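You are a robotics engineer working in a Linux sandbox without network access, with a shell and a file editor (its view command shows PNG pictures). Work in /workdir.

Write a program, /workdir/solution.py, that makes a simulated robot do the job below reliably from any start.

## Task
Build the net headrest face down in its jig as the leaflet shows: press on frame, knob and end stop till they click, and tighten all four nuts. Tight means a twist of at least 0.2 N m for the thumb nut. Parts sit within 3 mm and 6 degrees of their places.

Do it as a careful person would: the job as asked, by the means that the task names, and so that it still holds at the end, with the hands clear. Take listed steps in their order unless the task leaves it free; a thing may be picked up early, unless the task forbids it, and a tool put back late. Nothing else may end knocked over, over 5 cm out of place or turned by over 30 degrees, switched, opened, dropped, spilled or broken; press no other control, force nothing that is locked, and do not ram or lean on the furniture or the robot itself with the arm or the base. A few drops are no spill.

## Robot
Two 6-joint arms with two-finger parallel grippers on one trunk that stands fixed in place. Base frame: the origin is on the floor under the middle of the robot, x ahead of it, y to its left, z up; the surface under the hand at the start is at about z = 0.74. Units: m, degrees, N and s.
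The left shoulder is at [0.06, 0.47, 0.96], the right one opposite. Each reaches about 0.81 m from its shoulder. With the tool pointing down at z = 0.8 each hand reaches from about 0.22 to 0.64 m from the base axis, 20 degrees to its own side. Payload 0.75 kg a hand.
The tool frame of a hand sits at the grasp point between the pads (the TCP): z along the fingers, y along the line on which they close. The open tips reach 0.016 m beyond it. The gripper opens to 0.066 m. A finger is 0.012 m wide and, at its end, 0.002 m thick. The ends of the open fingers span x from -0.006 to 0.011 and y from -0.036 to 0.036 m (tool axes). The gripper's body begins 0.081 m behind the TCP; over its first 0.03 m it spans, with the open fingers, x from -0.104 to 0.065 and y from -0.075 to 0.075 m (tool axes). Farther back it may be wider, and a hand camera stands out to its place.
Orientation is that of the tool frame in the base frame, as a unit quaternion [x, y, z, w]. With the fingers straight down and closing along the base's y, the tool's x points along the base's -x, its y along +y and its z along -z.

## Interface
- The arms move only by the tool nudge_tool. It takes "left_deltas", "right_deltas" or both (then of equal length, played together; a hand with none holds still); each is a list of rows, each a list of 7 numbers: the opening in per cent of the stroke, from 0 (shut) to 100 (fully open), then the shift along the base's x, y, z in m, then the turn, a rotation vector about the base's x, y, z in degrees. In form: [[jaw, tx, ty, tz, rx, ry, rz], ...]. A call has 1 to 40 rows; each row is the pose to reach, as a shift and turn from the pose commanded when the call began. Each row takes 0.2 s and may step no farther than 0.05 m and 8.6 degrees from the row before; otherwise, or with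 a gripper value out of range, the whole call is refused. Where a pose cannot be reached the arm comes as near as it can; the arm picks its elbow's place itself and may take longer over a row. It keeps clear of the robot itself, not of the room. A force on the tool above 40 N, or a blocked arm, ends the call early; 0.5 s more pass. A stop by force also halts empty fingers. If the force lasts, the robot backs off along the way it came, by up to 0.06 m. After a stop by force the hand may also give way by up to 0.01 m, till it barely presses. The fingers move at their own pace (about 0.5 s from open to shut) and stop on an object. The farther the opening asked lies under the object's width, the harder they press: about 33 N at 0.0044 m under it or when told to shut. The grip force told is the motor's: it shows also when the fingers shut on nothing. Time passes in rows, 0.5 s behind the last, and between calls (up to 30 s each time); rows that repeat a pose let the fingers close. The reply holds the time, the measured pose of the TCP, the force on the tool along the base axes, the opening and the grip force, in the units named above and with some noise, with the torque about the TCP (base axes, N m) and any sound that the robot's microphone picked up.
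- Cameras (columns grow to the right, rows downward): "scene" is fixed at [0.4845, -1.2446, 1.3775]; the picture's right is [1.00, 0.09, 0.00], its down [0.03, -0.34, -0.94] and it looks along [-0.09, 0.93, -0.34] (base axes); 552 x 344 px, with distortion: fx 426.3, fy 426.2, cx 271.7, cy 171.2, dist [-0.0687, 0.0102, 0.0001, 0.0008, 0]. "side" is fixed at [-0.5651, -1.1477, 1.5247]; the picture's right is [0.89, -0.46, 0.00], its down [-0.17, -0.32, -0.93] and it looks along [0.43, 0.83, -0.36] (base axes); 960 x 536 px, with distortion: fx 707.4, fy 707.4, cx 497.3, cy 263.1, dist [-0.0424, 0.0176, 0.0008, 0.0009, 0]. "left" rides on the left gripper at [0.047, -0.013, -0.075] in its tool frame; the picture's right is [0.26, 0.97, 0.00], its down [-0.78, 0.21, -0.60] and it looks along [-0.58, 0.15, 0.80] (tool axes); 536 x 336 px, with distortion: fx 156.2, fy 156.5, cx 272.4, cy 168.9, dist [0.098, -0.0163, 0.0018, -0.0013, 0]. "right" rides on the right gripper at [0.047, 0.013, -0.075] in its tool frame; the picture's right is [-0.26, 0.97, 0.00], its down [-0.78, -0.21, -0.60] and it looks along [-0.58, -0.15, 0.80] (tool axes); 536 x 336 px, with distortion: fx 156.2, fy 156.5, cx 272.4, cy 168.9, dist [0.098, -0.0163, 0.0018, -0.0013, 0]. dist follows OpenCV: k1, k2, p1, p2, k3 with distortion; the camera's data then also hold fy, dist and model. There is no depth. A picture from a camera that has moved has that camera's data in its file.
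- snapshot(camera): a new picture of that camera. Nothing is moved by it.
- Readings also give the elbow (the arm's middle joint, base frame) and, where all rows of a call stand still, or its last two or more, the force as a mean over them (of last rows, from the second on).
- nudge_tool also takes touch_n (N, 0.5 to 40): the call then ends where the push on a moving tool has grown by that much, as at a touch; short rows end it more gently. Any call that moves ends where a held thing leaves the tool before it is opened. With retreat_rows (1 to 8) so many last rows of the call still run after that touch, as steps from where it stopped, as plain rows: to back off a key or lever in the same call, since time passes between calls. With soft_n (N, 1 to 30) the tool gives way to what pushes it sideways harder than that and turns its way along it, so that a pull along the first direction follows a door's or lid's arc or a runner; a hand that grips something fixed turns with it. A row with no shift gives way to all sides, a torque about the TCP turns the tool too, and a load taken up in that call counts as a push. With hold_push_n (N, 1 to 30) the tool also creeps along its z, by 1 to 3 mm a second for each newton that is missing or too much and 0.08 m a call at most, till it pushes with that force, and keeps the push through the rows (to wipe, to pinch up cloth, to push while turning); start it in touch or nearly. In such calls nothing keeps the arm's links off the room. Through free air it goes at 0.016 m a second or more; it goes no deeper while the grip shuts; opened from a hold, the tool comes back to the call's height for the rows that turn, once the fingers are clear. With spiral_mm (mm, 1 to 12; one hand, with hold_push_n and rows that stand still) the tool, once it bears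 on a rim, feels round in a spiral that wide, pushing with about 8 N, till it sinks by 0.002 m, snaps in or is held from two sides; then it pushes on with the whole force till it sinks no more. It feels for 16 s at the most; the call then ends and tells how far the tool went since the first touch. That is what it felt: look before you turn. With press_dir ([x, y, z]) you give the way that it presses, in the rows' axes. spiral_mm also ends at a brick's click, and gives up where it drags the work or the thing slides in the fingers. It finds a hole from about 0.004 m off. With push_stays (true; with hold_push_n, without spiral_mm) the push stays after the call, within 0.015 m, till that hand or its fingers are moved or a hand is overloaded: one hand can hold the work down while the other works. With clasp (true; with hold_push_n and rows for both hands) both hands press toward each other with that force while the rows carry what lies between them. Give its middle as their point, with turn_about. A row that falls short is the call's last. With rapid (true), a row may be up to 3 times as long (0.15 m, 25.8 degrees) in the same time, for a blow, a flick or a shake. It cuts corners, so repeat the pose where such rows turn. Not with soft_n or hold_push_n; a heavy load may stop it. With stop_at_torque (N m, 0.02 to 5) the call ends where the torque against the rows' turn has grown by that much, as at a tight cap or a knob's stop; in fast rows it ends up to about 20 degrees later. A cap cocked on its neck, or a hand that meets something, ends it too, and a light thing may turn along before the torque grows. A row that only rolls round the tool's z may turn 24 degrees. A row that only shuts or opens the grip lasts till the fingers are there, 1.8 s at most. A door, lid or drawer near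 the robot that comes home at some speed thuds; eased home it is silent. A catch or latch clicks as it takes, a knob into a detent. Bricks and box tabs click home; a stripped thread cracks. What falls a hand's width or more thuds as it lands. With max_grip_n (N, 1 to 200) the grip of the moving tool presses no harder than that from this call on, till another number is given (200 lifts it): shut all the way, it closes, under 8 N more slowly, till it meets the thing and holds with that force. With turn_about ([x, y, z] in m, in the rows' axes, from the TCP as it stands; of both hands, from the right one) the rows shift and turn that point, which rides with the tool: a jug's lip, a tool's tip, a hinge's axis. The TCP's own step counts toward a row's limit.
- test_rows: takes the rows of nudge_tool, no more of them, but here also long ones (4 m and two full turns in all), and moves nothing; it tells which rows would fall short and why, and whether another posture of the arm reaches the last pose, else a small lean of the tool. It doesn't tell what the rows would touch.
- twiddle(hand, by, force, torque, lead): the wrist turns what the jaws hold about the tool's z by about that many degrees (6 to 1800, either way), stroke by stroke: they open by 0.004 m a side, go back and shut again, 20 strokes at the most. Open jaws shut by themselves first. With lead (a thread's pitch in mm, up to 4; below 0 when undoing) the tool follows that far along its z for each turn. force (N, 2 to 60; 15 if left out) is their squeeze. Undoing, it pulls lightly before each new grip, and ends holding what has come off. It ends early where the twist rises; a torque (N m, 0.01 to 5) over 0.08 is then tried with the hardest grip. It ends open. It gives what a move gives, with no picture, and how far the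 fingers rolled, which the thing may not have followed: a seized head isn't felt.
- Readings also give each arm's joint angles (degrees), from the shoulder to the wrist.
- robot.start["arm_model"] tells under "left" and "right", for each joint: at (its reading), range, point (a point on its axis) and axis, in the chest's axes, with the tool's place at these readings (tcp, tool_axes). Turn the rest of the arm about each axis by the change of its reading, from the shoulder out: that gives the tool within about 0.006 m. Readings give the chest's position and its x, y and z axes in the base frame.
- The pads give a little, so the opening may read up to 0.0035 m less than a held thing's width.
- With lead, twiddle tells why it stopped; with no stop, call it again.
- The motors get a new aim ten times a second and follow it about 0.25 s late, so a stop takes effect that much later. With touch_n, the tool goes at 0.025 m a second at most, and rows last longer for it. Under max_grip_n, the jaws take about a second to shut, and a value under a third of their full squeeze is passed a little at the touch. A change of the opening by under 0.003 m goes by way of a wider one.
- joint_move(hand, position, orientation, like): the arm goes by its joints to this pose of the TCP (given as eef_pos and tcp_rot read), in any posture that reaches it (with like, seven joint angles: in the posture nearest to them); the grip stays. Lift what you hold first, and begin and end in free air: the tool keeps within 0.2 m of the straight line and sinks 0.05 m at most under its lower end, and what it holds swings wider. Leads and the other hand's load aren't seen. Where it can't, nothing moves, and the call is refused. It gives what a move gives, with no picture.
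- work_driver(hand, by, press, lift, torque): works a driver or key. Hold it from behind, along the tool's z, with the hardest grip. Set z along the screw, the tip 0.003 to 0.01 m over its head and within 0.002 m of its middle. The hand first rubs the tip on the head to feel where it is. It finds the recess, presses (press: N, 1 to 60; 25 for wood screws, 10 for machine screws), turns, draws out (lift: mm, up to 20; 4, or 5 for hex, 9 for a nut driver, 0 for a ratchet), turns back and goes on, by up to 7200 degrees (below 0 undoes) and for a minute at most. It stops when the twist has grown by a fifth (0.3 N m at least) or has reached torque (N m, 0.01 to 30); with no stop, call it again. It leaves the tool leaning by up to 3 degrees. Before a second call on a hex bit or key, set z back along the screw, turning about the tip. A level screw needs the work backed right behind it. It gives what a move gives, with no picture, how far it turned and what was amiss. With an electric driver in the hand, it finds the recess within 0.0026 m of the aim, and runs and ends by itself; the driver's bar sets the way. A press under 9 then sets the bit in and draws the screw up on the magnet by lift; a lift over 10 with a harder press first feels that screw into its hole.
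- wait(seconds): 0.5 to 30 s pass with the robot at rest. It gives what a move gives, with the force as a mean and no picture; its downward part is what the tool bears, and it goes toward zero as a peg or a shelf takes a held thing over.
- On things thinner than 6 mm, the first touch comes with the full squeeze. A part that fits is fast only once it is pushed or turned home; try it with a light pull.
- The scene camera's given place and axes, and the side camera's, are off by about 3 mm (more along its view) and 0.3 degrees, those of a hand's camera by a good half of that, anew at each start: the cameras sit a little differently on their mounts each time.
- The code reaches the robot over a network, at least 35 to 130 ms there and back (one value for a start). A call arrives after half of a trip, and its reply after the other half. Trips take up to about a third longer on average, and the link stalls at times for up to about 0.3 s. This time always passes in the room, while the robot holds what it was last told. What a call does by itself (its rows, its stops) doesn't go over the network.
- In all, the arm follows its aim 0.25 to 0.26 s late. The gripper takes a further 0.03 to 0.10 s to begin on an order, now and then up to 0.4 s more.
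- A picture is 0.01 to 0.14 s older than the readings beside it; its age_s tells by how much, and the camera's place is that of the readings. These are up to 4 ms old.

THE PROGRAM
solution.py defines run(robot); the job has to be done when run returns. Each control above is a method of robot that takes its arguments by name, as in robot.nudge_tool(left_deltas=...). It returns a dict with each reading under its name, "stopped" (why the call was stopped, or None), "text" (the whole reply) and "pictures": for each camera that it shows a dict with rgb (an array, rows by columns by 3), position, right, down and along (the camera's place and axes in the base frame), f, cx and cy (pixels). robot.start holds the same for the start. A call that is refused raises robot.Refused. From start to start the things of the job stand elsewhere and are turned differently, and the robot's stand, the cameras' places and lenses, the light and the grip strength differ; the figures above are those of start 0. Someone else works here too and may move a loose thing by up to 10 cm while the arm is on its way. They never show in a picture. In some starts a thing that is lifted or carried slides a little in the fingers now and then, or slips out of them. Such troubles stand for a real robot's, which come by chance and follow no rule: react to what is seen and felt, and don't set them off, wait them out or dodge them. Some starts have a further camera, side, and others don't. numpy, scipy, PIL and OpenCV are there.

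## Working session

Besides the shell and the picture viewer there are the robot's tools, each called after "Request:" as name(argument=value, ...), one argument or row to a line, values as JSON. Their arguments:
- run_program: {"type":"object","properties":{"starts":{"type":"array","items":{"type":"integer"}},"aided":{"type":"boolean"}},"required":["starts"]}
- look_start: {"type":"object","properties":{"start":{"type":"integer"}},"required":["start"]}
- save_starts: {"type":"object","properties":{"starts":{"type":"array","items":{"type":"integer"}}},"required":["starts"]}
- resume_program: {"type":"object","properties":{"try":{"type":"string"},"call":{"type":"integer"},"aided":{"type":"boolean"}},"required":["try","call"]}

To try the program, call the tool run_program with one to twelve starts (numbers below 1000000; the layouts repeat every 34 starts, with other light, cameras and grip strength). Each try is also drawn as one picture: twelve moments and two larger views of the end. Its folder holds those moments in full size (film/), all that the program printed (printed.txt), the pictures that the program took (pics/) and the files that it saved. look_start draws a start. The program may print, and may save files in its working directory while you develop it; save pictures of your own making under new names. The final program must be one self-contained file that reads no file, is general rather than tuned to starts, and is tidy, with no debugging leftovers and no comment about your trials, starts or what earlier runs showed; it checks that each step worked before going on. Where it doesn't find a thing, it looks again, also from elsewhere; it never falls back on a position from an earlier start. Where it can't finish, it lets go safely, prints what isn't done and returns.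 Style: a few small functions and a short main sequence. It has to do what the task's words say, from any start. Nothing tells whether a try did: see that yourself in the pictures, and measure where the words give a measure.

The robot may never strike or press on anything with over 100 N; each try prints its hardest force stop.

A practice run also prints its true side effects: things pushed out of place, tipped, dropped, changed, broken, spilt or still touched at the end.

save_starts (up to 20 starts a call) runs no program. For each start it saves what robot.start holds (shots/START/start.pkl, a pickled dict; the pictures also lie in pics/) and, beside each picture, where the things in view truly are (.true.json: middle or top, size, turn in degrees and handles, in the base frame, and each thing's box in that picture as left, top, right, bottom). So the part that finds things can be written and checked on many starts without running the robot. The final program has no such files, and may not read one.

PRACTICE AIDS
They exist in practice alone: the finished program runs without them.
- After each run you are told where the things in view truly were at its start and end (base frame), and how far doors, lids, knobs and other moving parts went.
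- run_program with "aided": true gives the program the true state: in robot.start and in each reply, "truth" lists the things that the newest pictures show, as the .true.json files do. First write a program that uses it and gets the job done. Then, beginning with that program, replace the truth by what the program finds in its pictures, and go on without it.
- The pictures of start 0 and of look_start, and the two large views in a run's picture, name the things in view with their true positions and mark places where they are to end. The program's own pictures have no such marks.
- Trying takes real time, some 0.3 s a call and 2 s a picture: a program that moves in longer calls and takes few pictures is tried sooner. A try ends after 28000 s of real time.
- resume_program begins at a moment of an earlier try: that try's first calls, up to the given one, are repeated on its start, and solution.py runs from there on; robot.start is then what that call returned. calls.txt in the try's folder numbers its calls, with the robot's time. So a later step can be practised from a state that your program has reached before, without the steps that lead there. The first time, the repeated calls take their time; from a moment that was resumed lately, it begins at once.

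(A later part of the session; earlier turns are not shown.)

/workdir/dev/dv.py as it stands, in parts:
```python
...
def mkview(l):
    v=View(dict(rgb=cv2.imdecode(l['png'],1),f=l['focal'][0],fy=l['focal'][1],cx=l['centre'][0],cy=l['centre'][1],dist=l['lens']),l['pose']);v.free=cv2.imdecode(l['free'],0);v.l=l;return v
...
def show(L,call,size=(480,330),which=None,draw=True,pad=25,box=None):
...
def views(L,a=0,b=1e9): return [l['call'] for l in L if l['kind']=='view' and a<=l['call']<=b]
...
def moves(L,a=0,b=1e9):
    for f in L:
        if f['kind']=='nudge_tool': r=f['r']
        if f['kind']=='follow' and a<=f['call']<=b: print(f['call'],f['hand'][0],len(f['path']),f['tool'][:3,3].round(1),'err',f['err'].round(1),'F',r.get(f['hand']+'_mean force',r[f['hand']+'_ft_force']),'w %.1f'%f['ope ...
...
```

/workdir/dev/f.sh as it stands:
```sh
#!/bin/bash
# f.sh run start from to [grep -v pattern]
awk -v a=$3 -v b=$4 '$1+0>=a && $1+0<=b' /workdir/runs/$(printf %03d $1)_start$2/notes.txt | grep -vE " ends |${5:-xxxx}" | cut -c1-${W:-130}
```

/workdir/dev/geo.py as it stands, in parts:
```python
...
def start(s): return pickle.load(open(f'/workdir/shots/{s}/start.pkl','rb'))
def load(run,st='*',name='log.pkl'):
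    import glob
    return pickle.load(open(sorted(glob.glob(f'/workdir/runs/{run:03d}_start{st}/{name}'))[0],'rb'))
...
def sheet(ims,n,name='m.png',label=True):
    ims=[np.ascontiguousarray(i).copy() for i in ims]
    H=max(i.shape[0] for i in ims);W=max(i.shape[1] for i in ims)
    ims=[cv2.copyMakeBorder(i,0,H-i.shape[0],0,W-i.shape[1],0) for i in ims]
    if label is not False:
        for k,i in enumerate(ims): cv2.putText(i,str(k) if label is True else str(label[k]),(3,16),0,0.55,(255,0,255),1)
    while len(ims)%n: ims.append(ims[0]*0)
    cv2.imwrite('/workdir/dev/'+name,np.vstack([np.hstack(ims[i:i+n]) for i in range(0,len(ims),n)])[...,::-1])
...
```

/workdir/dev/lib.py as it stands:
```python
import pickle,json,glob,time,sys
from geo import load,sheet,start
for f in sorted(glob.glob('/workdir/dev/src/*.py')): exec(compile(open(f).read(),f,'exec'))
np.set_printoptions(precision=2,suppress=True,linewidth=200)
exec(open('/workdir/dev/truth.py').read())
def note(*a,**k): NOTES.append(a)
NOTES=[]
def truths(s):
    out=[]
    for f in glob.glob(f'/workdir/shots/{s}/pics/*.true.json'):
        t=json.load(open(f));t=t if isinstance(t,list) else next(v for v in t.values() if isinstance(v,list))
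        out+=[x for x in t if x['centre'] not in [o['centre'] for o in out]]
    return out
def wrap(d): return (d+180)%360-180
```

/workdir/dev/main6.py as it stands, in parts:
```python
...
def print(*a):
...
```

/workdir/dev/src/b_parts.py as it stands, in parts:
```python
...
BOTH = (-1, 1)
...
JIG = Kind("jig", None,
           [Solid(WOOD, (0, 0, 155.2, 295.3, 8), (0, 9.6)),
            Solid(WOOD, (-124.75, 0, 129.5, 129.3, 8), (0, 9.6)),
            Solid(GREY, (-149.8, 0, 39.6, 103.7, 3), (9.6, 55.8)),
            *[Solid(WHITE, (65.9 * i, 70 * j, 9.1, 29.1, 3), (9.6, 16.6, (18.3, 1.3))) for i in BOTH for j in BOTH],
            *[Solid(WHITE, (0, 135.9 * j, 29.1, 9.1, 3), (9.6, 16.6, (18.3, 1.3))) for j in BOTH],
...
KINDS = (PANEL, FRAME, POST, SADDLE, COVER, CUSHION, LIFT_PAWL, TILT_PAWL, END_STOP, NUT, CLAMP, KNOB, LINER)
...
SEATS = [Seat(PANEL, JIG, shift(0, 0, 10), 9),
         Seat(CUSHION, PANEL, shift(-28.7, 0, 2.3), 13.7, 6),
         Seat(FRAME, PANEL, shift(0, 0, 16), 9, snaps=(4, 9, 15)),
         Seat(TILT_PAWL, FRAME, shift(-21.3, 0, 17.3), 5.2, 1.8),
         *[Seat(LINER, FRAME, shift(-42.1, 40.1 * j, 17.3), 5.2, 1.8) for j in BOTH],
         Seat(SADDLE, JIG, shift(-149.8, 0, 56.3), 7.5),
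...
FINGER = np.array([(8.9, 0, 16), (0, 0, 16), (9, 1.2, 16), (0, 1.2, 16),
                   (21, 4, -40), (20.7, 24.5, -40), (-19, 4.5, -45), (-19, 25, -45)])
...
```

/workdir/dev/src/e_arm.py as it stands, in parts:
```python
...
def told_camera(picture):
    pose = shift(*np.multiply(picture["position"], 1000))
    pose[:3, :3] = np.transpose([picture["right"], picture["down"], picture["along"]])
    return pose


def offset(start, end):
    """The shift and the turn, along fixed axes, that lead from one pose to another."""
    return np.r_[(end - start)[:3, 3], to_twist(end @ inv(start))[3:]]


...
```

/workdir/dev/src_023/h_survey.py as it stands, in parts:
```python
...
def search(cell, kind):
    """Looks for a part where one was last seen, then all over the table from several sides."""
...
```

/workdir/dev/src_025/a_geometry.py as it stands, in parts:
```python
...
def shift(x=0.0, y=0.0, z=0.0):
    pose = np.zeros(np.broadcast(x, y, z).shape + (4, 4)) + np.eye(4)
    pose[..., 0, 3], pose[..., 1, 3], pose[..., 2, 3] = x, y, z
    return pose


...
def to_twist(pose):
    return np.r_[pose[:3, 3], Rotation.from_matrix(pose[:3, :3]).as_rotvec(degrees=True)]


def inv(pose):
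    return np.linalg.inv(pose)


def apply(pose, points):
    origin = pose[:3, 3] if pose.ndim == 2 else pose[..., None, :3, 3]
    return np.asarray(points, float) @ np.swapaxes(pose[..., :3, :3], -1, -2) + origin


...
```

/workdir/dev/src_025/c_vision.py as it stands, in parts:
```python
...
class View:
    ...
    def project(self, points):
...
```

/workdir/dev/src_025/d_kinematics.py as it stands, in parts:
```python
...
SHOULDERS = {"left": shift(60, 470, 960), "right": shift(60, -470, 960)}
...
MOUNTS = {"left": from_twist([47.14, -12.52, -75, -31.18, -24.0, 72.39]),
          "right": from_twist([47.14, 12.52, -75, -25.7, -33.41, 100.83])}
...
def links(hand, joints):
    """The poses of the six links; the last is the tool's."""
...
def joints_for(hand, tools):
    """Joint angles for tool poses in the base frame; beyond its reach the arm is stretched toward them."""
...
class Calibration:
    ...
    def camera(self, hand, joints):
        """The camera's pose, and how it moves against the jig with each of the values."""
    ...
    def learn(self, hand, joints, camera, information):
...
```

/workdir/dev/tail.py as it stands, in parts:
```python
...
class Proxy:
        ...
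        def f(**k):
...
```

View /workdir/dev/m.png

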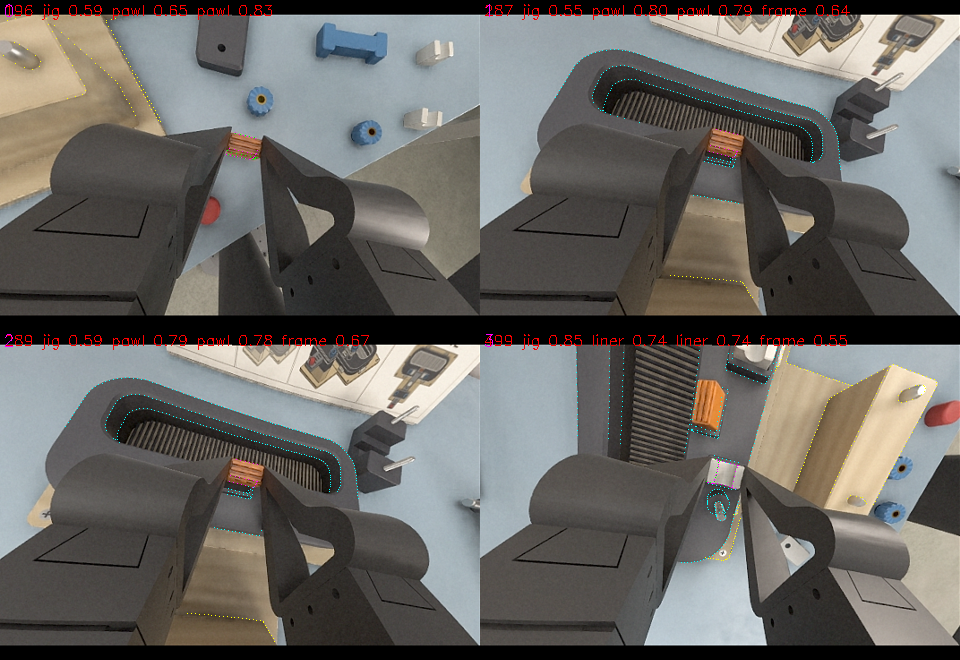

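```bash
cd /workdir/dev; cat > st.py <<'E'
from dv import *
class _U(pickle.Unpickler):
    def persistent_load(s,i):
        return None if i=='robot' else SEATS[int(i[1:])] if i[0]=='S' else globals()[i[1:]] if i[0]=='C' else next(k for k in (JIG,*KINDS) if k.name==i[1:])
def state(run,st,call=1e9):
    F={int(f.split('_')[-1][:-4]):f for f in glob.glob(f'/workdir/runs/{run:03d}_start{st}/state_*.pkl')}
    return _U(open(F[max(c for c in F if c<=call)],'rb')).load()[0]
E
cat > q.py <<'E'
from st import *
for s in (55,56,57,59,64,65,70):
  for call in ((42,168,549,1850) if s==55 else (1e9,)):
    c=state(26,s,call).calibration
    print(s,call,c.values[:3],len(c.sightings))
    for h in c.SLOTS: print('  ',h[0],c.values[c.SLOTS[h]])
E
python q.py; grep -E "held|plan" ../runs/026_start55/notes.txt | awk '/plan/{n=0;print substr($0,1,50)} /held/{if(n++==0)print "     ",$0}' | cut -c1-110 | paste - - | cut -c1-160 | head -24
```

```text
55 42 [578.73  16.82  -0.16] 14
   l [-0.15 -0.1  -0.05 -0.69  0.03 -0.19  0.   -0.01  0.06  0.14  0.05  0.    0.29  2.8   0.15 -0.32 -0.09 -0.08]
   r [ 0.25 -0.43  0.38 -1.57  0.29  1.22  0.    0.02  0.04 -0.07  0.07 -0.    0.77  0.29 -0.63 -0.04  0.11  0.07]
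55 168 [579.15  16.69  -0.22] 53
   l [-0.12  0.23 -0.03 -0.73  0.03 -0.04  0.   -0.02 -0.01  0.    0.02  0.   -0.05  3.86 -0.1  -0.24 -0.13 -0.1 ]
   r [ 0.23 -0.23  0.25 -1.57  0.29  1.27  0.    0.01  0.04 -0.12  0.02  0.    0.73  0.35 -1.21 -0.08  0.11  0.07]
55 549 [578.8   17.73  -0.25] 151
   l [-0.06 -0.01  0.1  -0.74  0.1   0.03  0.   -0.   -0.    0.09  0.02  0.   -0.1   4.2  -0.31 -0.15 -0.08 -0.06]
   r [ 0.31 -0.1   0.19 -1.56  0.26  1.35  0.   -0.    0.04 -0.14 -0.03 -0.    0.62  0.31 -1.42 -0.1   0.14  0.1 ]
55 1850 [578.9   17.64  -0.29] 563
   l [-0.08  0.03 -0.07 -0.7   0.13  0.    0.   -0.01  0.03  0.05 -0.03 -0.   -0.28  4.32 -0.22 -0.11 -0.07 -0.05]
   r [ 0.29 -0.21  0.16 -1.54  0.27  1.33  0.    0.01  0.05 -0.14 -0.09 -0.    0.67  0.54 -1.37 -0.07  0.15  0.1 ]
56 1000000000.0 [582.11  14.92  -0.48] 228
   l [ 0.12 -0.31  0.21 -1.77 -1.75 -0.1   0.    0.01 -0.   -0.02 -0.07 -0.   -0.39  1.32 -0.72 -0.05 -0.06 -0.03]
   r [-0.29  0.27 -0.25 -0.62  0.86 -1.96  0.   -0.01 -0.01 -0.04 -0.09 -0.    0.18 -0.49  2.5  -0.01  0.11  0.06]
57 1000000000.0 [578.77  13.57  -0.65] 194
   l [ 0.69 -0.16 -0.36 -3.7  -0.05 -0.73  0.   -0.02  0.03  0.16  0.08 -0.   -0.29  0.1   1.43  0.08  0.01  0.01]
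   r [-0.54 -0.3   0.25 -0.37  1.67  1.16  0.    0.02  0.    0.08  0.    0.    0.82  1.15 -0.51  0.01  0.32  0.22]
59 1000000000.0 [530.71 -27.78   0.29] 171
   l [ 0.02  0.24 -0.3   0.69  0.5   0.93  0.   -0.02  0.03 -0.15 -0.08  0.   -0.07 -0.04 -3.57  0.08 -0.07 -0.05]
   r [ 0.91  0.   -0.11 -1.5  -0.85 -4.31  0.    0.   -0.04  0.13  0.28 -0.    0.36 -1.52 -1.97  0.1  -0.11 -0.12]
64 1000000000.0 [580.98  17.98   0.08] 63
   l [ 2.42 -0.42 -0.39 -6.68  1.64 -1.85  0.    0.02 -0.06  0.11  0.13  0.   -1.15  0.52  0.63  0.1   0.09  0.09]
   r [ 0.24 -0.18  0.26 -1.06 -0.52  4.89  0.    0.02 -0.02  0.15  0.01 -0.    1.18 -0.29  3.16 -0.22 -0.05 -0.04]
65 1000000000.0 [ 578.45 -176.93   -0.07] 192
   l [-0.68 -0.14  0.28  2.19 -0.09  5.73  0.   -0.02  0.07  0.08  0.23  0.    0.35  0.16 -3.66 -0.02 -0.06 -0.02]
   r [-1.45 -0.89  0.86  4.63 -0.48 -3.64  0.    0.02 -0.   -0.19 -0.14 -0.   -0.28 -1.76  3.13 -0.12 -0.06 -0.06]
70 1000000000.0 [635.85 -29.53   0.04] 272
   l [ 0.82 -0.32  0.03 -2.08 -1.24 -1.    0.    0.01  0.01 -0.01 -0.05 -0.   -0.77  1.14 -0.7  -0.06 -0.04 -0.01]
   r [ 0.28 -0.43  0.34 -0.5  -2.46  0.02  0.    0.03  0.02  0.   -0.11 -0.    0.13 -0.34 -1.47  0.04 -0.06 -0.05]
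74 202s plan net panel left 1.88 [-52.4 27.6 21.5]	      86 257s held [-2.1 0.8 -0.3 0.0 -1.0 0.2] 0.73 [-3.6 1.0 -0.4 0.4 -0.6 0.5] 0.76
99 284s plan cushion right 7.63 [0.0 58.9 23.8] [9	      111 312s held [0.0 -0.2 -0.2 0.2 0.7 0.6] 0.94 [0.9 0.0 -1.1 -0.1 -0.1 0.2] 0.96
124 338s plan frame left 5.95 [-36.6 6.3 23.5] [90	      135 365s held [-0.5 0.4 -0.0 -0.2 0.0 0.0] 0.56 [-0.5 0.4 0.0 -0.2 0.0 0.0] 0.56
168 420s plan tilt pawl right 0.00 [3.2 0.0 21.6] 	      179 445s held [0.0 -0.0 0.0 -0.0 -0.2 0.1] 0.68 [-3.6 -0.1 5.1 0.1 10.5 0.1] 0.82
184 460s plan tilt pawl left 2.50 [8.9 0.0 20.8] [	      196 488s held [-1.5 0.3 0.0 0.0 -1.8 -0.2] 0.65 [-4.8 0.2 9.0 -0.0 -12.5 -0.1] 0.83
217 553s plan tilt pawl left 1.89 [13.6 -0.1 1.5] 	      227 578s held [-1.7 -0.0 -0.2 -0.0 5.0 -0.1] 0.56 [-0.5 -0.0 -2.7 -0.1 5.8 0.0] 0.76
245 638s plan tilt pawl left 4.24 [-11.3 -0.1 20.1	      255 660s held [-0.8 0.1 -0.2 -0.3 -2.0 0.5] 0.83 [0.0 0.2 -2.0 -0.3 -2.4 0.5] 0.94
272 713s plan tilt pawl left 2.47 [8.9 0.0 20.8] [	      282 733s held [-0.9 0.4 -0.0 -0.1 -1.5 -0.1] 0.65 [-3.7 0.2 8.0 -0.2 -13.0 0.0] 0.84
319 868s plan tilt pawl left 15.53 [9.9 -2.0 22.4]	      329 892s held [1.3 -0.0 0.1 0.5 0.9 -0.8] 0.34 [-6.0 -0.8 3.7 1.1 19.5 -0.5] 0.62
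392 1100s plan tilt pawl left 17.70 [-9.1 2.3 24.4	      402 1124s held [-0.5 -0.8 -0.2 0.3 -3.1 0.2] 0.76 [0.3 -0.8 -2.4 0.5 -5.0 -0.2] 0.92
419 1176s plan tilt pawl left 2.46 [8.9 0.0 20.8] 	      429 1195s held [-1.0 0.4 -0.0 -0.3 -1.1 0.2] 0.63 [-4.6 -0.1 9.7 -0.1 -14.0 0.9] 0.84
442 1219s plan liner right 1.54 [0.0 7.6 22.0] [90	      453 1245s held [0.1 -0.2 0.0 -0.2 -0.0 -0.1] 0.59 [-0.5 -0.4 1.3 -0.3 0.2 -0.1] 0.62
466 1270s plan liner right 0.94 [0.0 7.6 22.0] [90	      476 1289s held [0.4 -0.3 0.1 0.0 -0.6 -0.4] 0.81 [-0.3 -0.5 1.6 0.2 -1.4 -0.7] 0.84
481 1301s plan liner left 0.82 [0.0 6.3 22.4] [90.	      492 1325s held [-3.0 0.8 -0.2 0.2 -0.1 0.1] 0.71 [-2.6 0.8 -1.0 0.3 -0.4 0.3] 0.73
570 1494s plan liner left 0.82 [0.0 6.3 22.4] [90.	      580 1516s held [-4.3 0.8 -0.3 0.3 0.7 -0.1] 0.58 [-3.9 0.6 -1.1 0.5 2.0 0.1] 0.59
654 1681s plan liner left 0.82 [0.0 6.3 22.4] [90.	      664 1704s held [-3.9 0.8 -0.3 0.2 0.2 0.0] 0.55 [-3.3 0.6 -1.4 0.5 0.5 0.2] 0.57
738 1870s plan liner left 0.82 [0.0 6.3 22.4] [90.	      748 1893s held [-4.1 0.8 -0.3 0.1 0.3 0.2] 0.57 [-3.6 0.7 -1.3 0.3 1.2 0.3] 0.69
822 2059s plan liner left 0.82 [0.0 6.3 22.4] [90.	      832 2081s held [-4.0 0.7 -0.3 -0.1 0.7 0.4] 0.55 [-3.5 0.6 -1.3 -0.1 1.1 0.5] 0.56
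906 2248s plan liner left 0.82 [0.0 6.3 22.4] [90.	      916 2273s held [-3.9 0.9 -0.3 -0.2 0.7 0.4] 0.53 [-2.8 0.5 -2.4 -0.1 1.2 0.5] 0.65
990 2439s plan liner left 0.82 [0.0 6.3 22.4] [90.	      1000 2463s held [-3.7 0.8 -0.2 0.5 0.7 -0.4] 0.57 [-3.7 0.7 -0.3 0.8 1.5 -0.3] 0.59
1013 2490s plan saddle right 2.34 [0.0 38.6 37.5] 	      1024 2518s held [0.5 -0.1 -0.2 0.1 -0.0 -0.1] 0.76 [0.6 -0.1 -0.4 0.1 -0.3 -0.1] 0.77
1037 2546s plan lift pawl right 1.40 [-32.9 0.0 20	      1047 2562s held [-1.5 -0.3 -0.1 -0.0 0.2 -0.2] 0.63 [-1.0 -0.1 -1.2 0.1 0.7 -0.2] 0.65
1059 2583s plan thumb nut right 0.05 [3.2 0.0 20.1	      1069 2606s held [-0.7 -0.7 0.2 0.1 1.0 0.0] 0.56 [-1.8 -1.1 2.1 0.8 0.3 0.2] 0.63
1074 2616s plan post right 0.00 [-68.8 0.0 49.1] [	      1084 2636s held [0.3 -0.3 -0.5 -0.0 0.3 0.7] 0.70 [0.4 -0.2 -0.7 -0.4 0.4 0.7] 0.71
```

```bash
cd /workdir/dev; cat > q.py <<'E'
from st import *
def tile(L,c,box=(205,95,335,185)):
    im=show(L,c,box=box);l=[l for l in L if l['kind']=='view' and l['call']<=c][-1];v=mkview(l)
    lo,hi=np.array(box[:2],float),np.array(box[2:],float);size=(480,330)
    k=(np.array(size)/(hi-lo)).min();o=np.array(size)/2-k*(lo+hi)/2
    for side in BOTH:
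        P=v.project(apply(l['tool'],(FINGER+[0,l['opening']/2,0])*[1,side,1]))*k+o
        for a,b in ((0,1),(0,4),(2,5),(1,6)): cv2.line(im,tuple(map(int,P[a])),tuple(map(int,P[b])),(255,0,0),1)
    return im
L=log(26,55)
sheet([tile(L,c) for c in (488,492,449,453)],2)
moves(L,484,492)
E
python q.py
```

```text
485 l 4 [-223.3   98.4   51.2] err [-0.3  0.9 -1.2  0.3  0.3 -0.1] F [-1.6, 1.1, 2.7] w 43.7
487 l 2 [-221.4   96.3   37.3] err [ 1.5 -0.9 -0.1 -0.2 -0.2  0. ] F [-3.6, 4.6, 2.2] w 43.7
489 l 3 [-222.5   97.3   23.1] err [ 0.4  0.   1.2 -0.2 -0.   0.1] F [1.3, -0.9, 3.6] w 43.7
491 l 4 [-222.3   97.1   54.2] err [ 0.3 -0.3  0.8  0.1 -0.1 -0. ] F [2.4, -2.7, -5.3] w 23.2
```

View /workdir/dev/m.png

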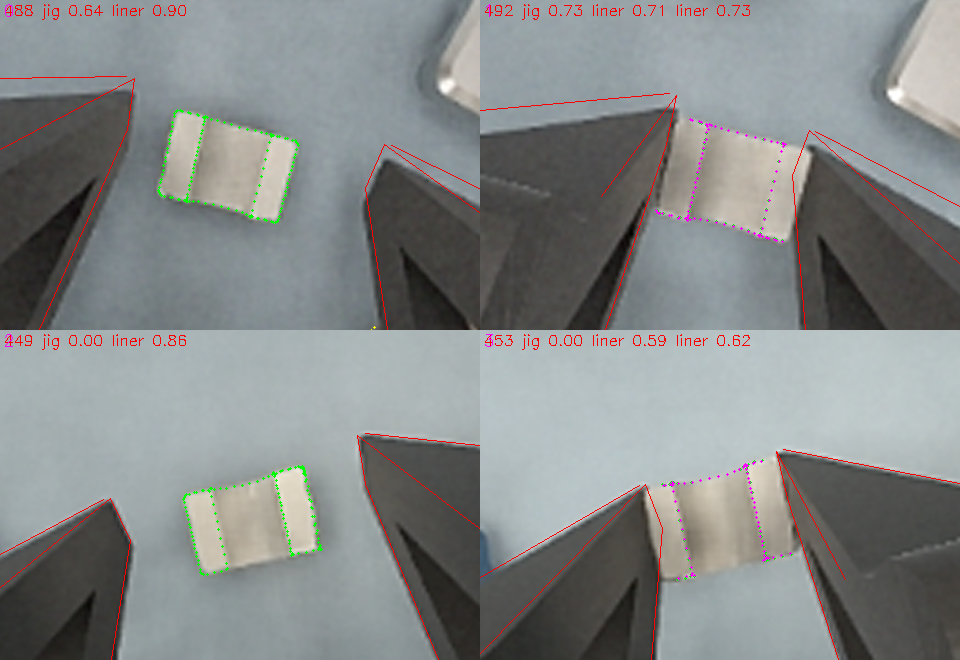

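```bash
cd /workdir/dev; cat > q.py <<'E'
from st import *
for s in (55,56,57,59,64,65,70):
    L=log(26,s);D={'left':[],'right':[]};last=None
    for l in L:
        if l['kind']=='follow': last=l
        if l['kind']=='view' and last and last['hand']==l['hand'] and last['call']==l['call']-1:
            a,b=links(l['hand'],last['q'])[-1],links(l['hand'],l['joints'])[-1]
            D[l['hand']].append(np.r_[offset(a,b)[:3],to_twist(inv(a)@b)])
    c=state(26,s)
    for h in D: print(s,h[0],np.median(D[h],0),np.std(D[h],0)[:6],'|',c.arms[h].camera_shift[:3,3],to_twist(c.arms[h].camera_seat@MOUNTS[h])[3:])
L=log(26,55)
for l in L[:8]:
    print(l['call'],l['kind'],{k:v for k,v in l.get('r',{}).items() if 'left_j' in k or 'left_eef' in k or k=='clock'})
E
python q.py
```

```text
55 l [ 2.41 -0.9   0.48  1.46 -2.29  0.17  0.08  0.01  0.04] [0.89 1.07 0.56 1.09 1.26 0.51] | [1.7  0.61 1.17] [ 0.02 -0.02  0.01]
55 r [ 0.24  0.05 -0.25 -0.03  0.09  0.21 -0.03  0.05 -0.06] [0.18 0.18 0.18 0.26 0.27 0.19] | [ 0.01  1.31 -2.07] [0.03 0.01 0.  ]
56 l [ 0.06 -0.   -0.2  -0.16 -0.15  0.11  0.07 -0.06  0.07] [0.23 0.22 0.22 0.23 0.18 0.22] | [ 0.19 -0.29 -0.12] [-0.01 -0.08 -0.04]
56 r [-0.38  0.08  0.09  0.04 -0.2  -0.13  0.03  0.08 -0.  ] [0.16 0.18 0.21 0.32 0.27 0.21] | [-0.7  -0.93 -1.54] [ 0.03 -0.01 -0.04]
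57 l [-0.17 -0.31 -0.07  0.09  0.15  0.04 -0.02  0.01  0.03] [0.17 0.19 0.17 0.3  0.26 0.19] | [-0.09 -0.21 -0.04] [-0.01  0.01  0.01]
57 r [-0.28 -0.14  0.19 -0.15 -0.24 -0.31  0.11 -0.06  0.06] [0.23 0.28 0.18 0.19 0.19 0.17] | [ 0.91  0.22 -1.48] [-0.09 -0.14 -0.01]
59 l [-0.17  0.29 -0.02 -0.17  0.16 -0.11 -0.13  0.02 -0.03] [0.2  0.2  0.19 0.28 0.18 0.2 ] | [ 0.07  0.27 -0.1 ] [-0.07  0.08  0.01]
59 r [-0.2   0.07  0.1  -0.06  0.11 -0.14 -0.08 -0.12  0.01] [0.23 0.25 0.31 0.28 0.25 0.3 ] | [ 0.58 -0.16 -1.37] [-0.07  0.1   0.08]
64 l [-0.25  0.09 -0.15 -0.25  0.1  -0.07 -0.03 -0.04  0.01] [0.2  0.19 0.2  0.25 0.15 0.23] | [-0.15 -0.01 -0.02] [-0.02 -0.    0.  ]
64 r [-0.22 -0.    0.04 -0.15 -0.11 -0.17 -0.06 -0.07  0.02] [0.2  0.21 0.21 0.22 0.17 0.22] | [-1.26  0.6  -1.71] [-0.03  0.04  0.07]
65 l [ 0.15  0.04 -0.6  -0.07 -0.11  0.42  0.03  0.05  0.05] [0.16 0.23 0.28 0.51 0.25 0.23] | [ 0.02 -0.14 -0.41] [ 0.02 -0.01 -0.02]
65 r [-0.02  0.07 -0.09  0.02  0.08  0.06 -0.06  0.07 -0.02] [0.18 0.18 0.17 0.19 0.17 0.17] | [-1.02  0.86 -1.92] [ 0.07  0.04 -0.01]
70 l [-0.19 -0.08 -0.11 -0.05  0.14  0.03 -0.05 -0.   -0.  ] [0.17 0.22 0.19 0.27 0.23 0.17] | [ 0.03 -0.07 -0.07] [ 0.    0.07 -0.11]
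70 r [ 0.08 -0.35 -0.05 -0.27  0.16 -0.15 -0.01 -0.09 -0.05] [0.24 0.23 0.27 0.32 0.28 0.23] | [ 1.16 -0.45 -1.66] [-0.1   0.07 -0.13]
1 snapshot {}
2 joint_move {'clock': 1.0, 'left_eef_pos': [0.4015, 0.3329, 1.0341], 'left_joint angles': [22.0, 2.3, 0.0, 92.2, -0.1, 86.3, 21.8]}
3 snapshot {}
4 joint_move {'clock': 2.0, 'left_eef_pos': [0.4016, 0.3329, 1.0342], 'left_joint angles': [22.0, 2.3, 0.0, 92.2, -0.1, 86.3, 21.8]}
4 survey {}
5 snapshot {}
5 view {}
6 snapshot {}
```

```bash
cd /workdir/dev; cat > q.py <<'E'
from st import *
import re
for run,s in [(26,55),(26,56),(26,65)]+[(int(m[1]),int(m[2])) for m in (re.search(r'(\d+)_start(\d+)/',f) for f in sorted(glob.glob('/workdir/runs/02[345]_start*/log.pkl'))) if m]:
  try:
    L=log(run,s);D={'left':[],'right':[]};last=None;c=state(run,s)
    for l in L:
        if l['kind']=='follow': last=l
        if l['kind']=='view' and last and last['hand']==l['hand'] and last['call']==l['call']-1:
            h=l['hand'];a,b=links(h,last['q'])[-1],links(h,l['joints'])[-1];A=c.arms[h]
            told=inv(A.camera_shift)@b@inv(A.camera_seat)
            D[h].append((np.c_[np.eye(3),a[:3,:3]],(a@MOUNTS[h]-told)[:3,3]))
    out=[]
    for h in D:
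        X=np.vstack([d[0] for d in D[h]]);y=np.hstack([d[1] for d in D[h]]);p=np.linalg.lstsq(X,y,rcond=None)[0]
        out+=[h[0],p.round(1),np.std(X@p-y).round(2)]
    print(run,s,*out)
  except Exception as e: print(run,s,repr(e)[:50])
E
python q.py
```

```text
26 55 l [-0.1  0.   0.5 -1.6  0.4 -0.8] 0.17 r [-0.2  1.2 -1.4 -0.1  0.   0.4] 0.16
26 56 l [ 0.1 -0.1  0.5 -0.  -0.   0.5] 0.17 r [-0.4 -1.  -1.3 -0.1  0.   0.4] 0.16
26 65 l [-0.2 -0.   0.6 -0.1 -0.1  0.5] 0.19 r [-0.9  0.8 -1.4 -0.   0.   0.5] 0.15
23 35 l [ 0.1  0.   0.4 -0.  -0.   0.4] 0.15 r [ 0.8 -0.8 -1.4 -0.   0.   0.4] 0.15
23 36 l [-0.1 -0.   0.5 -0.  -0.   0.4] 0.15 r [-1.   0.5 -1.4 -0.   0.1  0.4] 0.17
23 42 l [ 0.1  0.   0.4 -0.   0.   0.4] 0.15 r [ 0.6 -0.9 -1.3 -0.   0.   0.4] 0.15
23 52 l [ 0.1  0.   0.5 -0.  -0.   0.4] 0.15 r [ 0.7 -0.9 -1.4 -0.   0.   0.4] 0.15
23 58 l [ 0.1 -0.   0.3 -0.   0.   0.3] 0.15 r [ 0.  -1.  -1.2 -0.   0.   0.4] 0.16
23 60 l [-0.1 -0.1  0.5 -0.  -0.   0.4] 0.15 r [-1.1  0.6 -1.4 -0.1  0.   0.4] 0.17
23 61 l [ 0.1 -0.   0.5 -0.1 -0.   0.5] 0.14 r [-0.2 -1.  -1.1 -0.  -0.   0.5] 0.14
23 63 l [ 0.1 -0.   0.3  0.  -0.   0.4] 0.15 r [ 0.2 -0.8 -0.9 -0.   0.   0.5] 0.15
24 37 l [ 0.1 -0.1  0.4 -0.  -0.   0.4] 0.14 r [ 0.1 -1.2 -1.3 -0.   0.   0.5] 0.15
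24 39 l [ 0.1  0.1  0.5 -0.2  0.   0.3] 0.16 r [ 1.2  0.3 -1.5 -0.   0.   0.5] 0.15
24 44 l [ 0.1  0.   0.3 -0.  -0.   0.4] 0.16 r [ 0.6 -0.6 -1.  -0.   0.   0.5] 0.15
24 45 l [-0.   0.1  0.3 -0.  -0.   0.4] 0.15 r [ 0.6  0.7 -1.1 -0.   0.   0.4] 0.13
24 49 ValueError('max() iterable argument is empty')
24 50 ValueError('max() iterable argument is empty')
25 40 ValueError('max() iterable argument is empty')
25 43 l [ 0.1  0.1  0.5 -0.1 -0.   0.5] 0.15 r [ 1.  -0.2 -1.2 -0.   0.   0.5] 0.14
25 46 ValueError('max() iterable argument is empty')
25 47 l [-0.  -0.   0.3 -0.  -0.   0.3] 0.16 r [-0.6  0.7 -0.9 -0.2  0.1  0.5] 0.12
25 48 l [-0.   0.2  0.5 -0.   0.   0.4] 0.15 r [ 0.9  0.9 -1.5 -0.1  0.   0.4] 0.15
25 51 l [-0.1  0.   0.5 -0.  -0.   0.5] 0.14 r [-0.3  0.9 -1.2 -0.  -0.   0.4] 0.15
25 53 l [-0.1  0.1  0.6 -0.1 -0.   0.6] 0.24 r [ 0.4  0.9 -1.1 -0.   0.   0.5] 0.15
25 54 l [-0.   0.1  0.3 -0.  -0.   0.4] 0.15 r [ 0.5  0.8 -1.1 -0.   0.   0.4] 0.15
```

```bash
cd /workdir/dev; cat > q.py <<'E'
from st import *
def solve(c,S):
    c.sightings=S[:-1]
    for i in range(4):
        c.sightings=list(S[:-1]);h,j,cam,w=S[-1];c.learn(h,j,cam,w)
    out={}
    for h in c.SLOTS:
        E=[(lambda e:e@w@e)(to_twist(inv(c.camera(hh,j)[0])@seen)) for hh,j,seen,w in S if hh==h];out[h[0]]=(np.median(E).round(2),np.mean(np.minimum(E,20)).round(2),c.values[c.SLOTS[h]][12:15].round(1))
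    return ' '.join(f'{k} {v[0]} {v[1]} {v[2]}' for k,v in out.items())
for run,s in [(26,55),(26,56),(26,65),(26,59),(26,70)]:
    L=log(run,s);last=None;M={}
    for l in L:
        if l['kind']=='follow': last=l
        if l['kind']=='view' and last and last['hand']==l['hand'] and last['call']==l['call']-1: M[tuple(l['joints'])]=last['q']
    cell=state(run,s,700);c=cell.calibration;S=[x for x in c.sightings if tuple(x[1]) in M]
    print(s,'view',solve(c,S))
    print(s,'read',solve(c,[(h,M[tuple(j)],a,w) for h,j,a,w in S]))
    print(s,'told',solve(c,[(h,joints_for(h,inv(cell.arms[h].camera_shift)@links(h,j)[-1]),a,w) for h,j,a,w in S]))
E
python q.py
```

```text
55 view l 1.48 2.88 [-0.1  4.3 -0.3] r 2.05 2.81 [ 0.6  0.3 -1.4]
55 read l 1.47 2.78 [ 0.1  2.5 -0.7] r 2.06 2.61 [ 0.7  0.5 -1.3]
55 told l 1.47 2.92 [-0.1  4.5 -0.7] r 2.31 2.94 [ 0.6  0.  -0.8]
56 view l 1.99 3.36 [-0.4  1.3 -0.7] r 1.64 2.53 [ 0.2 -0.5  2.5]
56 read l 2.32 3.41 [-0.4  1.4 -1. ] r 2.08 2.64 [ 0.2 -0.4  2.4]
56 told l 2.01 3.42 [-0.5  1.3 -0.6] r 1.69 2.55 [ 0.2 -0.7  3.1]
65 view l 1.45 2.81 [ 0.3  0.2 -3.7] r 1.85 3.67 [-0.3 -1.8  3.1]
65 read l 1.63 2.03 [ 0.3  0.4 -4. ] r 2.13 3.85 [-0.2 -1.7  3. ]
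65 told l 1.64 2.6 [ 0.4  0.1 -3.4] r 2.01 3.69 [-0.3 -2.2  3.8]
59 view l 2.29 3.91 [-0.1 -0.1 -3.4] r 1.77 2.82 [ 0.4 -1.5 -1.9]
59 read l 2.9 4.32 [-0.1  0.1 -3.6] r 1.9 2.96 [ 0.3 -1.2 -2.5]
59 told l 2.17 3.61 [-0.1 -0.1 -3.4] r 1.85 2.71 [ 0.4 -1.8 -1.5]
70 view l 1.65 2.74 [-0.7  1.2 -0.7] r 3.61 5.65 [ 0.1 -0.3 -1.5]
70 read l 1.71 2.74 [-0.7  1.3 -1.1] r 3.33 5.37 [ 0.1 -0.2 -1.6]
70 told l 1.84 2.96 [-0.7  1.2 -0.8] r 3.73 5.49 [ 0.1 -0.4 -1.2]
```

```bash
cd /workdir/dev; cat > q.py <<'E'
from st import *
R={h:[] for h in SHOULDERS}
for s in range(40):
    d=pickle.load(open(f'/workdir/shots/{s}/start.pkl','rb'))
    for h in SHOULDERS:
        t=shift(*np.multiply(d[h+'_eef_pos'],1000));t[:3,:3]=Rotation.from_quat(d[h+'_tcp_rot']).as_matrix();p=d['pictures'][h]
        R[h].append(np.r_[to_twist(inv(t@MOUNTS[h])@told_camera(p)),p['f'],p['cx'],p['cy'],p['rgb'].shape[0]])
for h in R: print(h,np.min(R[h],0),np.max(R[h],0));print(np.array(R[h])[:,1].round(1))
E
python q.py
```

```text
left [ -0.56  -0.35  -0.44  -0.07  -0.16  -0.1  156.2  272.4  168.9  336.  ] [  0.32   0.6    0.33   0.19   0.09   0.13 156.2  272.4  168.9  336.  ]
[ 0.1  0.2  0.1 -0.2  0.   0.1 -0.   0.3 -0.3  0.1 -0.   0.6  0.2 -0.   0.   0.1 -0.   0.   0.5  0.1 -0.2 -0.   0.4  0.2 -0.1  0.2  0.3  0.3  0.1  0.   0.4 -0.1  0.1 -0.1  0.2  0.1  0.4 -0.2  0.1
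 -0.2]
right [ -1.23   0.    -2.25  -0.02  -0.22  -0.15 156.2  272.4  168.9  336.  ] [  1.39   2.2   -0.59   0.22   0.08   0.09 156.2  272.4  168.9  336.  ]
[1.  0.  1.2 0.1 1.2 0.3 1.4 0.7 0.9 0.6 0.7 1.6 1.4 1.4 1.6 1.6 0.5 0.1 1.3 1.1 1.8 0.8 2.2 0.6 1.  1.6 0.4 1.4 1.4 1.2 1.5 0.1 1.7 1.9 0.9 0.2 2.  0.9 0.6 0.3]
```

```bash
cd /workdir/dev; grep -E "TROUBLE" ../runs/026_start65/notes.txt | cut -c1-100; W=135 ./f.sh 26 65 505 560 | head -50
```

```text
540 1030s TROUBLE the thumb nut doesn't sit right
603 1212s TROUBLE no hand gets a grip on the thumb nut
603 1212s TROUBLE no hand gets a grip on the thumb nut
506 971s held [-0.2 -0.4 -0.3 0.1 -0.8 0.0] 0.46 [2.1 0.3 -4.3 0.3 -7.3 0.0] 0.85
506 971s down [3.2 0.2 10.5 0.2 -1.1 0.3] 5 0
508 973s held [-0.7 -0.4 -0.2 0.4 -2.2 0.1] 0.51 [1.0 0.1 -2.9 0.2 -10.0 0.0] 0.78
509 975s in [0.1 -0.6] [1.0 0.2 8.5 0.1 -0.1 0.2] 12
511 976s held [-0.6 -0.5 -0.3 0.5 -2.0 0.1] 0.51 [1.4 0.2 -3.6 0.2 -10.1 -0.1] 0.78
511 976s down [1.1 -0.1 8.7 0.2 -0.5 0.3] 5 0
513 980s held [-0.2 -0.5 -0.3 0.3 -1.0 0.0] 0.44 [2.0 0.3 -4.3 0.3 -8.3 0.0] 0.86
513 980s down [5.1 1.3 10.8 0.5 -2.0 0.1] 5 0
515 982s held [-0.3 -0.5 -0.3 0.5 -1.1 0.0] 0.44 [2.0 0.2 -4.2 0.5 -8.0 0.1] 0.80
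516 985s in [0.5 0.6] [1.4 0.2 9.2 0.3 -0.2 0.2] 12
518 986s held [-0.3 -0.5 -0.3 0.5 -1.1 0.1] 0.47 [1.9 0.2 -4.0 0.5 -8.2 0.0] 0.82
518 986s down [2.3 1.6 8.6 0.3 0.0 -0.7] 5 0
520 990s held [-0.3 -0.5 -0.3 0.4 -0.7 0.1] 0.48 [1.9 0.2 -4.1 0.5 -8.7 0.1] 0.84
520 990s down [3.9 2.7 9.0 0.9 -0.9 -0.4] 5 0
522 992s held [-0.6 -0.5 -0.2 0.4 -2.1 0.0] 0.50 [1.2 0.1 -3.3 0.3 -10.3 0.1] 0.77
523 995s in [0.0 0.0] [1.4 0.3 9.1 0.1 -0.2 0.1] 12
525 996s held [-0.2 -0.5 -0.3 0.4 -1.0 0.0] 0.47 [1.9 0.3 -4.2 0.4 -8.9 0.0] 0.84
525 996s down [4.4 1.4 9.1 0.3 -1.6 0.6] 5 0
527 998s held [-0.6 -0.5 -0.2 0.5 -2.1 0.0] 0.56 [1.2 0.0 -3.3 1.0 -10.8 0.1] 0.78
528 1001s in [0.8 -0.5] [2.1 -0.4 9.0 -0.0 -0.1 0.3] 12
530 1002s held [-0.5 -0.4 -0.3 0.4 -2.2 0.0] 0.45 [2.3 0.3 -4.6 0.2 -6.9 0.0] 0.77
530 1002s down [2.0 -0.1 8.6 0.1 -0.2 -0.6] 5 0
533 1006s rest [-0.9 0.0 0.3 -0.3 -2.8 0.0] 0.07
540 1030s rest [-0.7 1.1 1.2 0.4 -3.7 0.1] 0.06
540 1030s TROUBLE the thumb nut doesn't sit right
540 1030s truth [-41.0 -63.0 85.0] -15.00 0 [78.0 92.0]
540 1030s truth [14.0 72.0 19.0] -77.00 180 [12.0 26.0]
540 1030s == step 13 thumb nut cpu 123
549 1066s fallen thumb nut 19:1.13-0.00 166:1.23+0.04 [13.4 71.1 18.9]
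557 1108s fallen thumb nut 4:1.25-0.00 163:1.11-0.01 [13.6 71.4 17.2]
557 1108s found fallen thumb nut 1.25 [13.7 71.4 17.2] 3.99
557 1108s truth [-41.0 -63.0 85.0] -15.00 0 [78.0 92.0]
557 1108s truth [14.0 72.0 19.0] -77.00 180 [12.0 26.0]
557 1108s plan thumb nut right 0.31 [4.7 0.0 20.4] [-0.0 0.0 -164.0] [-42.1 64.3 72.0]
560 1136s seen [0.4 -0.6 0.2 0.0 -0.0 -0.1] 0.84
```

```bash
cd /workdir/dev; W=135 ./f.sh 26 65 478 504 ; W=135 ./f.sh 26 65 561 603; cat > q.py <<'E'
from st import *
L=log(26,65)
V=views(L,478,535);print(V)
sheet([show(L,c,box=(205,95,335,185),size=(400,277)) for c in (V[2],V[3],V[4],V[6],513,533)],3)
E
python q.py
```

```text
479 930s seen [-0.2 -0.3 0.3 0.0 0.0 0.2] 0.70
481 932s seen [0.9 -0.2 0.5 -0.0 -0.0 0.2] 0.61
483 933s seen [-0.1 0.2 0.7 -0.0 0.0 0.1] 0.59
484 935s at grip [-0.4 -0.3 -0.2 0.1 0.3 0.1]
485 936s width 24.40 26.00 [-0.1 -0.5 -0.5 0.1 0.1 0.1]
487 938s held [-0.3 -0.4 -0.2 0.6 -1.0 0.0] 0.53 [0.7 -0.2 -2.0 1.1 -2.6 0.1] 0.63
490 949s held [-0.4 -0.3 -0.2 0.1 -0.7 0.0] 0.53 [1.0 0.0 -2.5 0.2 -1.2 0.1] 0.67
492 952s held [-0.4 -0.3 -0.2 0.0 -0.8 -0.0] 0.53 [1.1 0.0 -2.6 0.4 -0.9 0.0] 0.67
494 954s held [-0.4 -0.2 -0.2 -0.1 -0.9 -0.1] 0.55 [1.0 0.0 -2.4 0.2 -1.6 0.0] 0.68
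495 956s in [0.0 0.0] [2.4 -0.3 9.0 0.0 -0.5 0.1] 12
497 957s held [-0.4 -0.4 -0.2 0.1 -1.7 0.0] 0.51 [1.5 0.1 -3.2 0.2 -1.1 0.1] 0.66
497 957s down [2.9 -0.0 9.5 -0.5 0.3 1.2] 5 0
499 961s held [-0.3 -0.4 -0.3 0.2 -0.5 0.0] 0.49 [1.8 0.2 -3.9 0.6 -6.8 0.2] 0.81
499 961s down [5.1 1.1 10.3 0.4 -1.2 0.8] 5 0
501 963s held [-0.4 -0.4 -0.3 0.2 -1.5 0.0] 0.49 [2.0 0.3 -4.0 0.2 -6.3 -0.0] 0.77
502 966s in [-0.3 0.3] [1.4 0.4 8.7 -0.3 -0.4 0.5] 12
504 967s held [-0.7 -0.4 -0.2 0.3 -2.5 0.0] 0.54 [1.7 0.2 -3.8 0.0 -8.6 -0.0] 0.77
504 967s down [1.6 0.4 8.4 -0.2 0.6 -0.3] 5 0
562 1138s seen [0.4 -0.0 0.2 -0.0 0.0 0.1] 0.86
564 1140s seen [-0.1 0.1 0.3 -0.0 0.0 -0.0] 0.81
565 1142s at grip [1.1 0.6 0.3 0.1 -0.2 -0.1]
566 1143s width 24.60 26.00 [1.1 0.6 -0.1 0.2 -0.1 -0.1]
568 1145s held [0.2 -0.0 -0.1 0.2 -1.0 0.0] 0.79 [0.8 0.2 -1.2 0.4 -2.5 0.1] 0.83
571 1160s held [0.1 0.0 -0.1 0.2 -1.0 -0.0] 0.79 [0.5 0.1 -0.7 0.2 -2.3 0.0] 0.82
573 1162s held [0.2 0.0 -0.1 0.2 -0.3 0.1] 0.77 [0.7 0.2 -1.0 0.1 -1.5 -0.0] 0.80
575 1164s held [0.1 0.0 -0.1 0.2 -1.0 0.0] 0.76 [0.5 0.2 -0.7 0.2 -2.0 0.1] 0.79
576 1166s in [0.0 0.0] [0.2 -0.0 5.6 -0.2 -0.2 -0.1] 12
578 1168s held [0.1 0.0 -0.1 0.2 -1.6 0.1] 0.75 [0.4 0.2 -0.6 0.0 -4.1 0.1] 0.79
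578 1168s down [-0.2 -0.1 5.5 -0.1 0.3 0.1] 5 0
581 1172s rest [-0.4 -0.4 0.9 1.0 -0.2 -0.0] 0.85
581 1172s truth [-41.0 -63.0 85.0] -15.00 0 [78.0 92.0]
581 1172s truth [14.0 72.0 19.0] -78.00 180 [12.0 26.0]
581 1172s == step 14 thumb nut cpu 152
581 1172s plan thumb nut right 1.98 [8.9 0.0 19.3] [-0.0 0.0 -140.0] [-149.8 -40.0 105.3]
583 1184s seen [0.4 0.4 0.2 0.0 0.0 0.4] 0.80
585 1186s seen [0.0 0.1 0.4 -0.0 0.0 -0.1] 0.83
587 1188s seen [0.0 0.3 0.5 0.0 0.0 -0.0] 0.86
588 1190s at grip [1.1 0.0 -0.1 -0.1 -0.0 -0.0]
589 1191s width 24.80 26.00 [2.0 0.6 0.6 0.2 -0.2 -0.2]
591 1193s held [0.7 0.0 -0.1 0.3 0.6 0.3] 0.82 [1.2 0.2 -1.0 0.5 2.3 0.4] 0.86
593 1201s held [0.8 0.1 -0.0 0.3 1.1 0.2] 0.69 [1.0 0.2 -0.5 0.2 4.0 0.2] 0.74
595 1203s held [0.8 0.1 -0.0 0.3 1.2 0.2] 0.59 [1.1 0.2 -0.7 0.1 4.1 0.1] 0.62
597 1205s held [0.7 0.0 0.0 0.3 1.1 0.3] 0.69 [0.8 0.1 -0.3 0.3 3.8 0.2] 0.73
598 1207s in [0.0 0.0] [-0.1 -0.6 6.0 -0.2 0.2 -0.1] 12
600 1209s held [0.7 0.0 -0.0 0.4 1.9 0.3] 0.57 [1.0 0.1 -0.7 0.5 5.3 0.5] 0.62
600 1209s down [-0.3 -0.3 5.8 -0.9 -0.1 0.2] 5 0
603 1212s rest [0.1 -0.4 -0.8 -1.0 -1.4 -0.0] 0.80
603 1212s truth [-41.0 -63.0 85.0] -15.00 0 [78.0 92.0]
603 1212s truth [14.0 72.0 19.0] -78.00 180 [12.0 26.0]
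603 1212s == step 15 thumb nut cpu 163
603 1212s TROUBLE no hand gets a grip on the thumb nut
603 1212s truth [-41.0 -63.0 85.0] -15.00 0 [78.0 92.0]
603 1212s truth [14.0 72.0 19.0] -78.00 180 [12.0 26.0]
603 1212s == step 15 thumb nut cpu 176
603 1212s TROUBLE no hand gets a grip on the thumb nut
603 1212s truth [-41.0 -63.0 85.0] -15.00 0 [78.0 92.0]
603 1212s truth [14.0 72.0 19.0] -78.00 180 [12.0 26.0]
603 1212s == step 15 thumb nut cpu 188
603 1212s 'dev stop'
603 1212s end cpu 188
[479, 481, 483, 487, 490, 492, 494, 497, 499, 501, 504, 506, 508, 511, 513, 515, 518, 520, 522, 525, 527, 530, 533, 535]
```

View /workdir/dev/m.png

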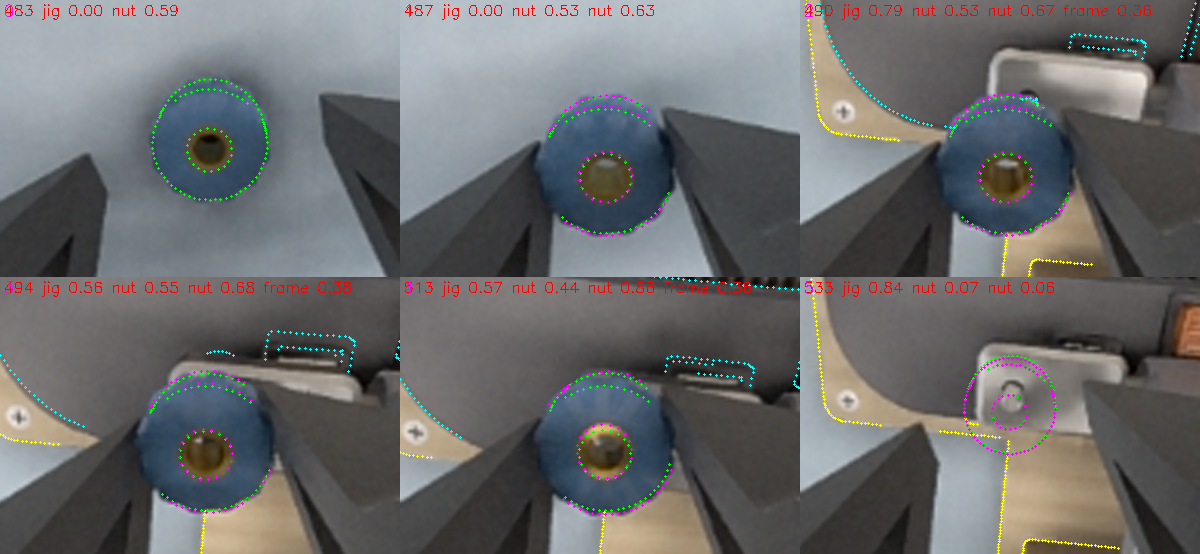

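```bash
cd /workdir/dev; grep -E "nut|thud" ../runs/026_start65/notes.txt | cut -c1-150 | head -12; cat > q.py <<'E'
from st import *
L=log(26,65);seen=[]
for l in L:
    for t in (l.get('truth') or l.get('r',{}).get('truth') or []):
        if t['name']=='thumb nut' and l['call']<490:
            key=(*np.round(np.array(t['centre'])*1e3/8),round(t['tilt']/20))
            if key not in seen: seen.append(key);print(l['call'],np.array(t['centre'])*1e3-[580,-180,740],t['tilt'])
E
python q.py
```

```text
70 195s found thumb nut 1.48 [-245.2 337.2] 0.07
70 195s found thumb nut 1.42 [-242.7 -58.9] -0.39
70 195s found thumb nut 1.38 [-210.0 5.0] 0.09
75 236s found thumb nut 1.35 [-180.7 -502.0] 0.11
343 686s plan thumb nut right 0.11 [4.7 0.0 20.4] [-0.0 0.0 -164.0] [-185.7 -291.0 0.0]
455 890s == step 12 thumb nut cpu 110
455 890s plan thumb nut right 0.03 [3.2 0.0 20.1] [-0.0 0.0 -172.0] [-42.1 -64.3 72.0]
477 923s == step 13 thumb nut cpu 114
477 923s plan thumb nut right 0.03 [3.2 0.0 20.1] [-0.0 0.0 -172.0] [-42.1 64.3 72.0]
540 1030s TROUBLE the thumb nut doesn't sit right
540 1030s == step 13 thumb nut cpu 123
549 1066s fallen thumb nut 19:1.13-0.00 166:1.23+0.04 [13.4 71.1 18.9]
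1 [-210.    5.    7.] 0
1 [-181. -502.    7.] 0
352 [-208.    7.   38.] 0
354 [-185. -291.   26.] 2
357 [-185. -291.    7.] 1
463 [-184. -290.    7.] 1
464 [-184. -290.   37.] 1
466 [-43. -63. 120.] 1
468 [-43. -64. 104.] 2
470 [-43. -64.  94.] 1
472 [-42. -64.  85.] 0
486 [-181. -502.   37.] 0
488 [-21.  21. 127.] 1
489 [-43.  68. 121.] 1
```

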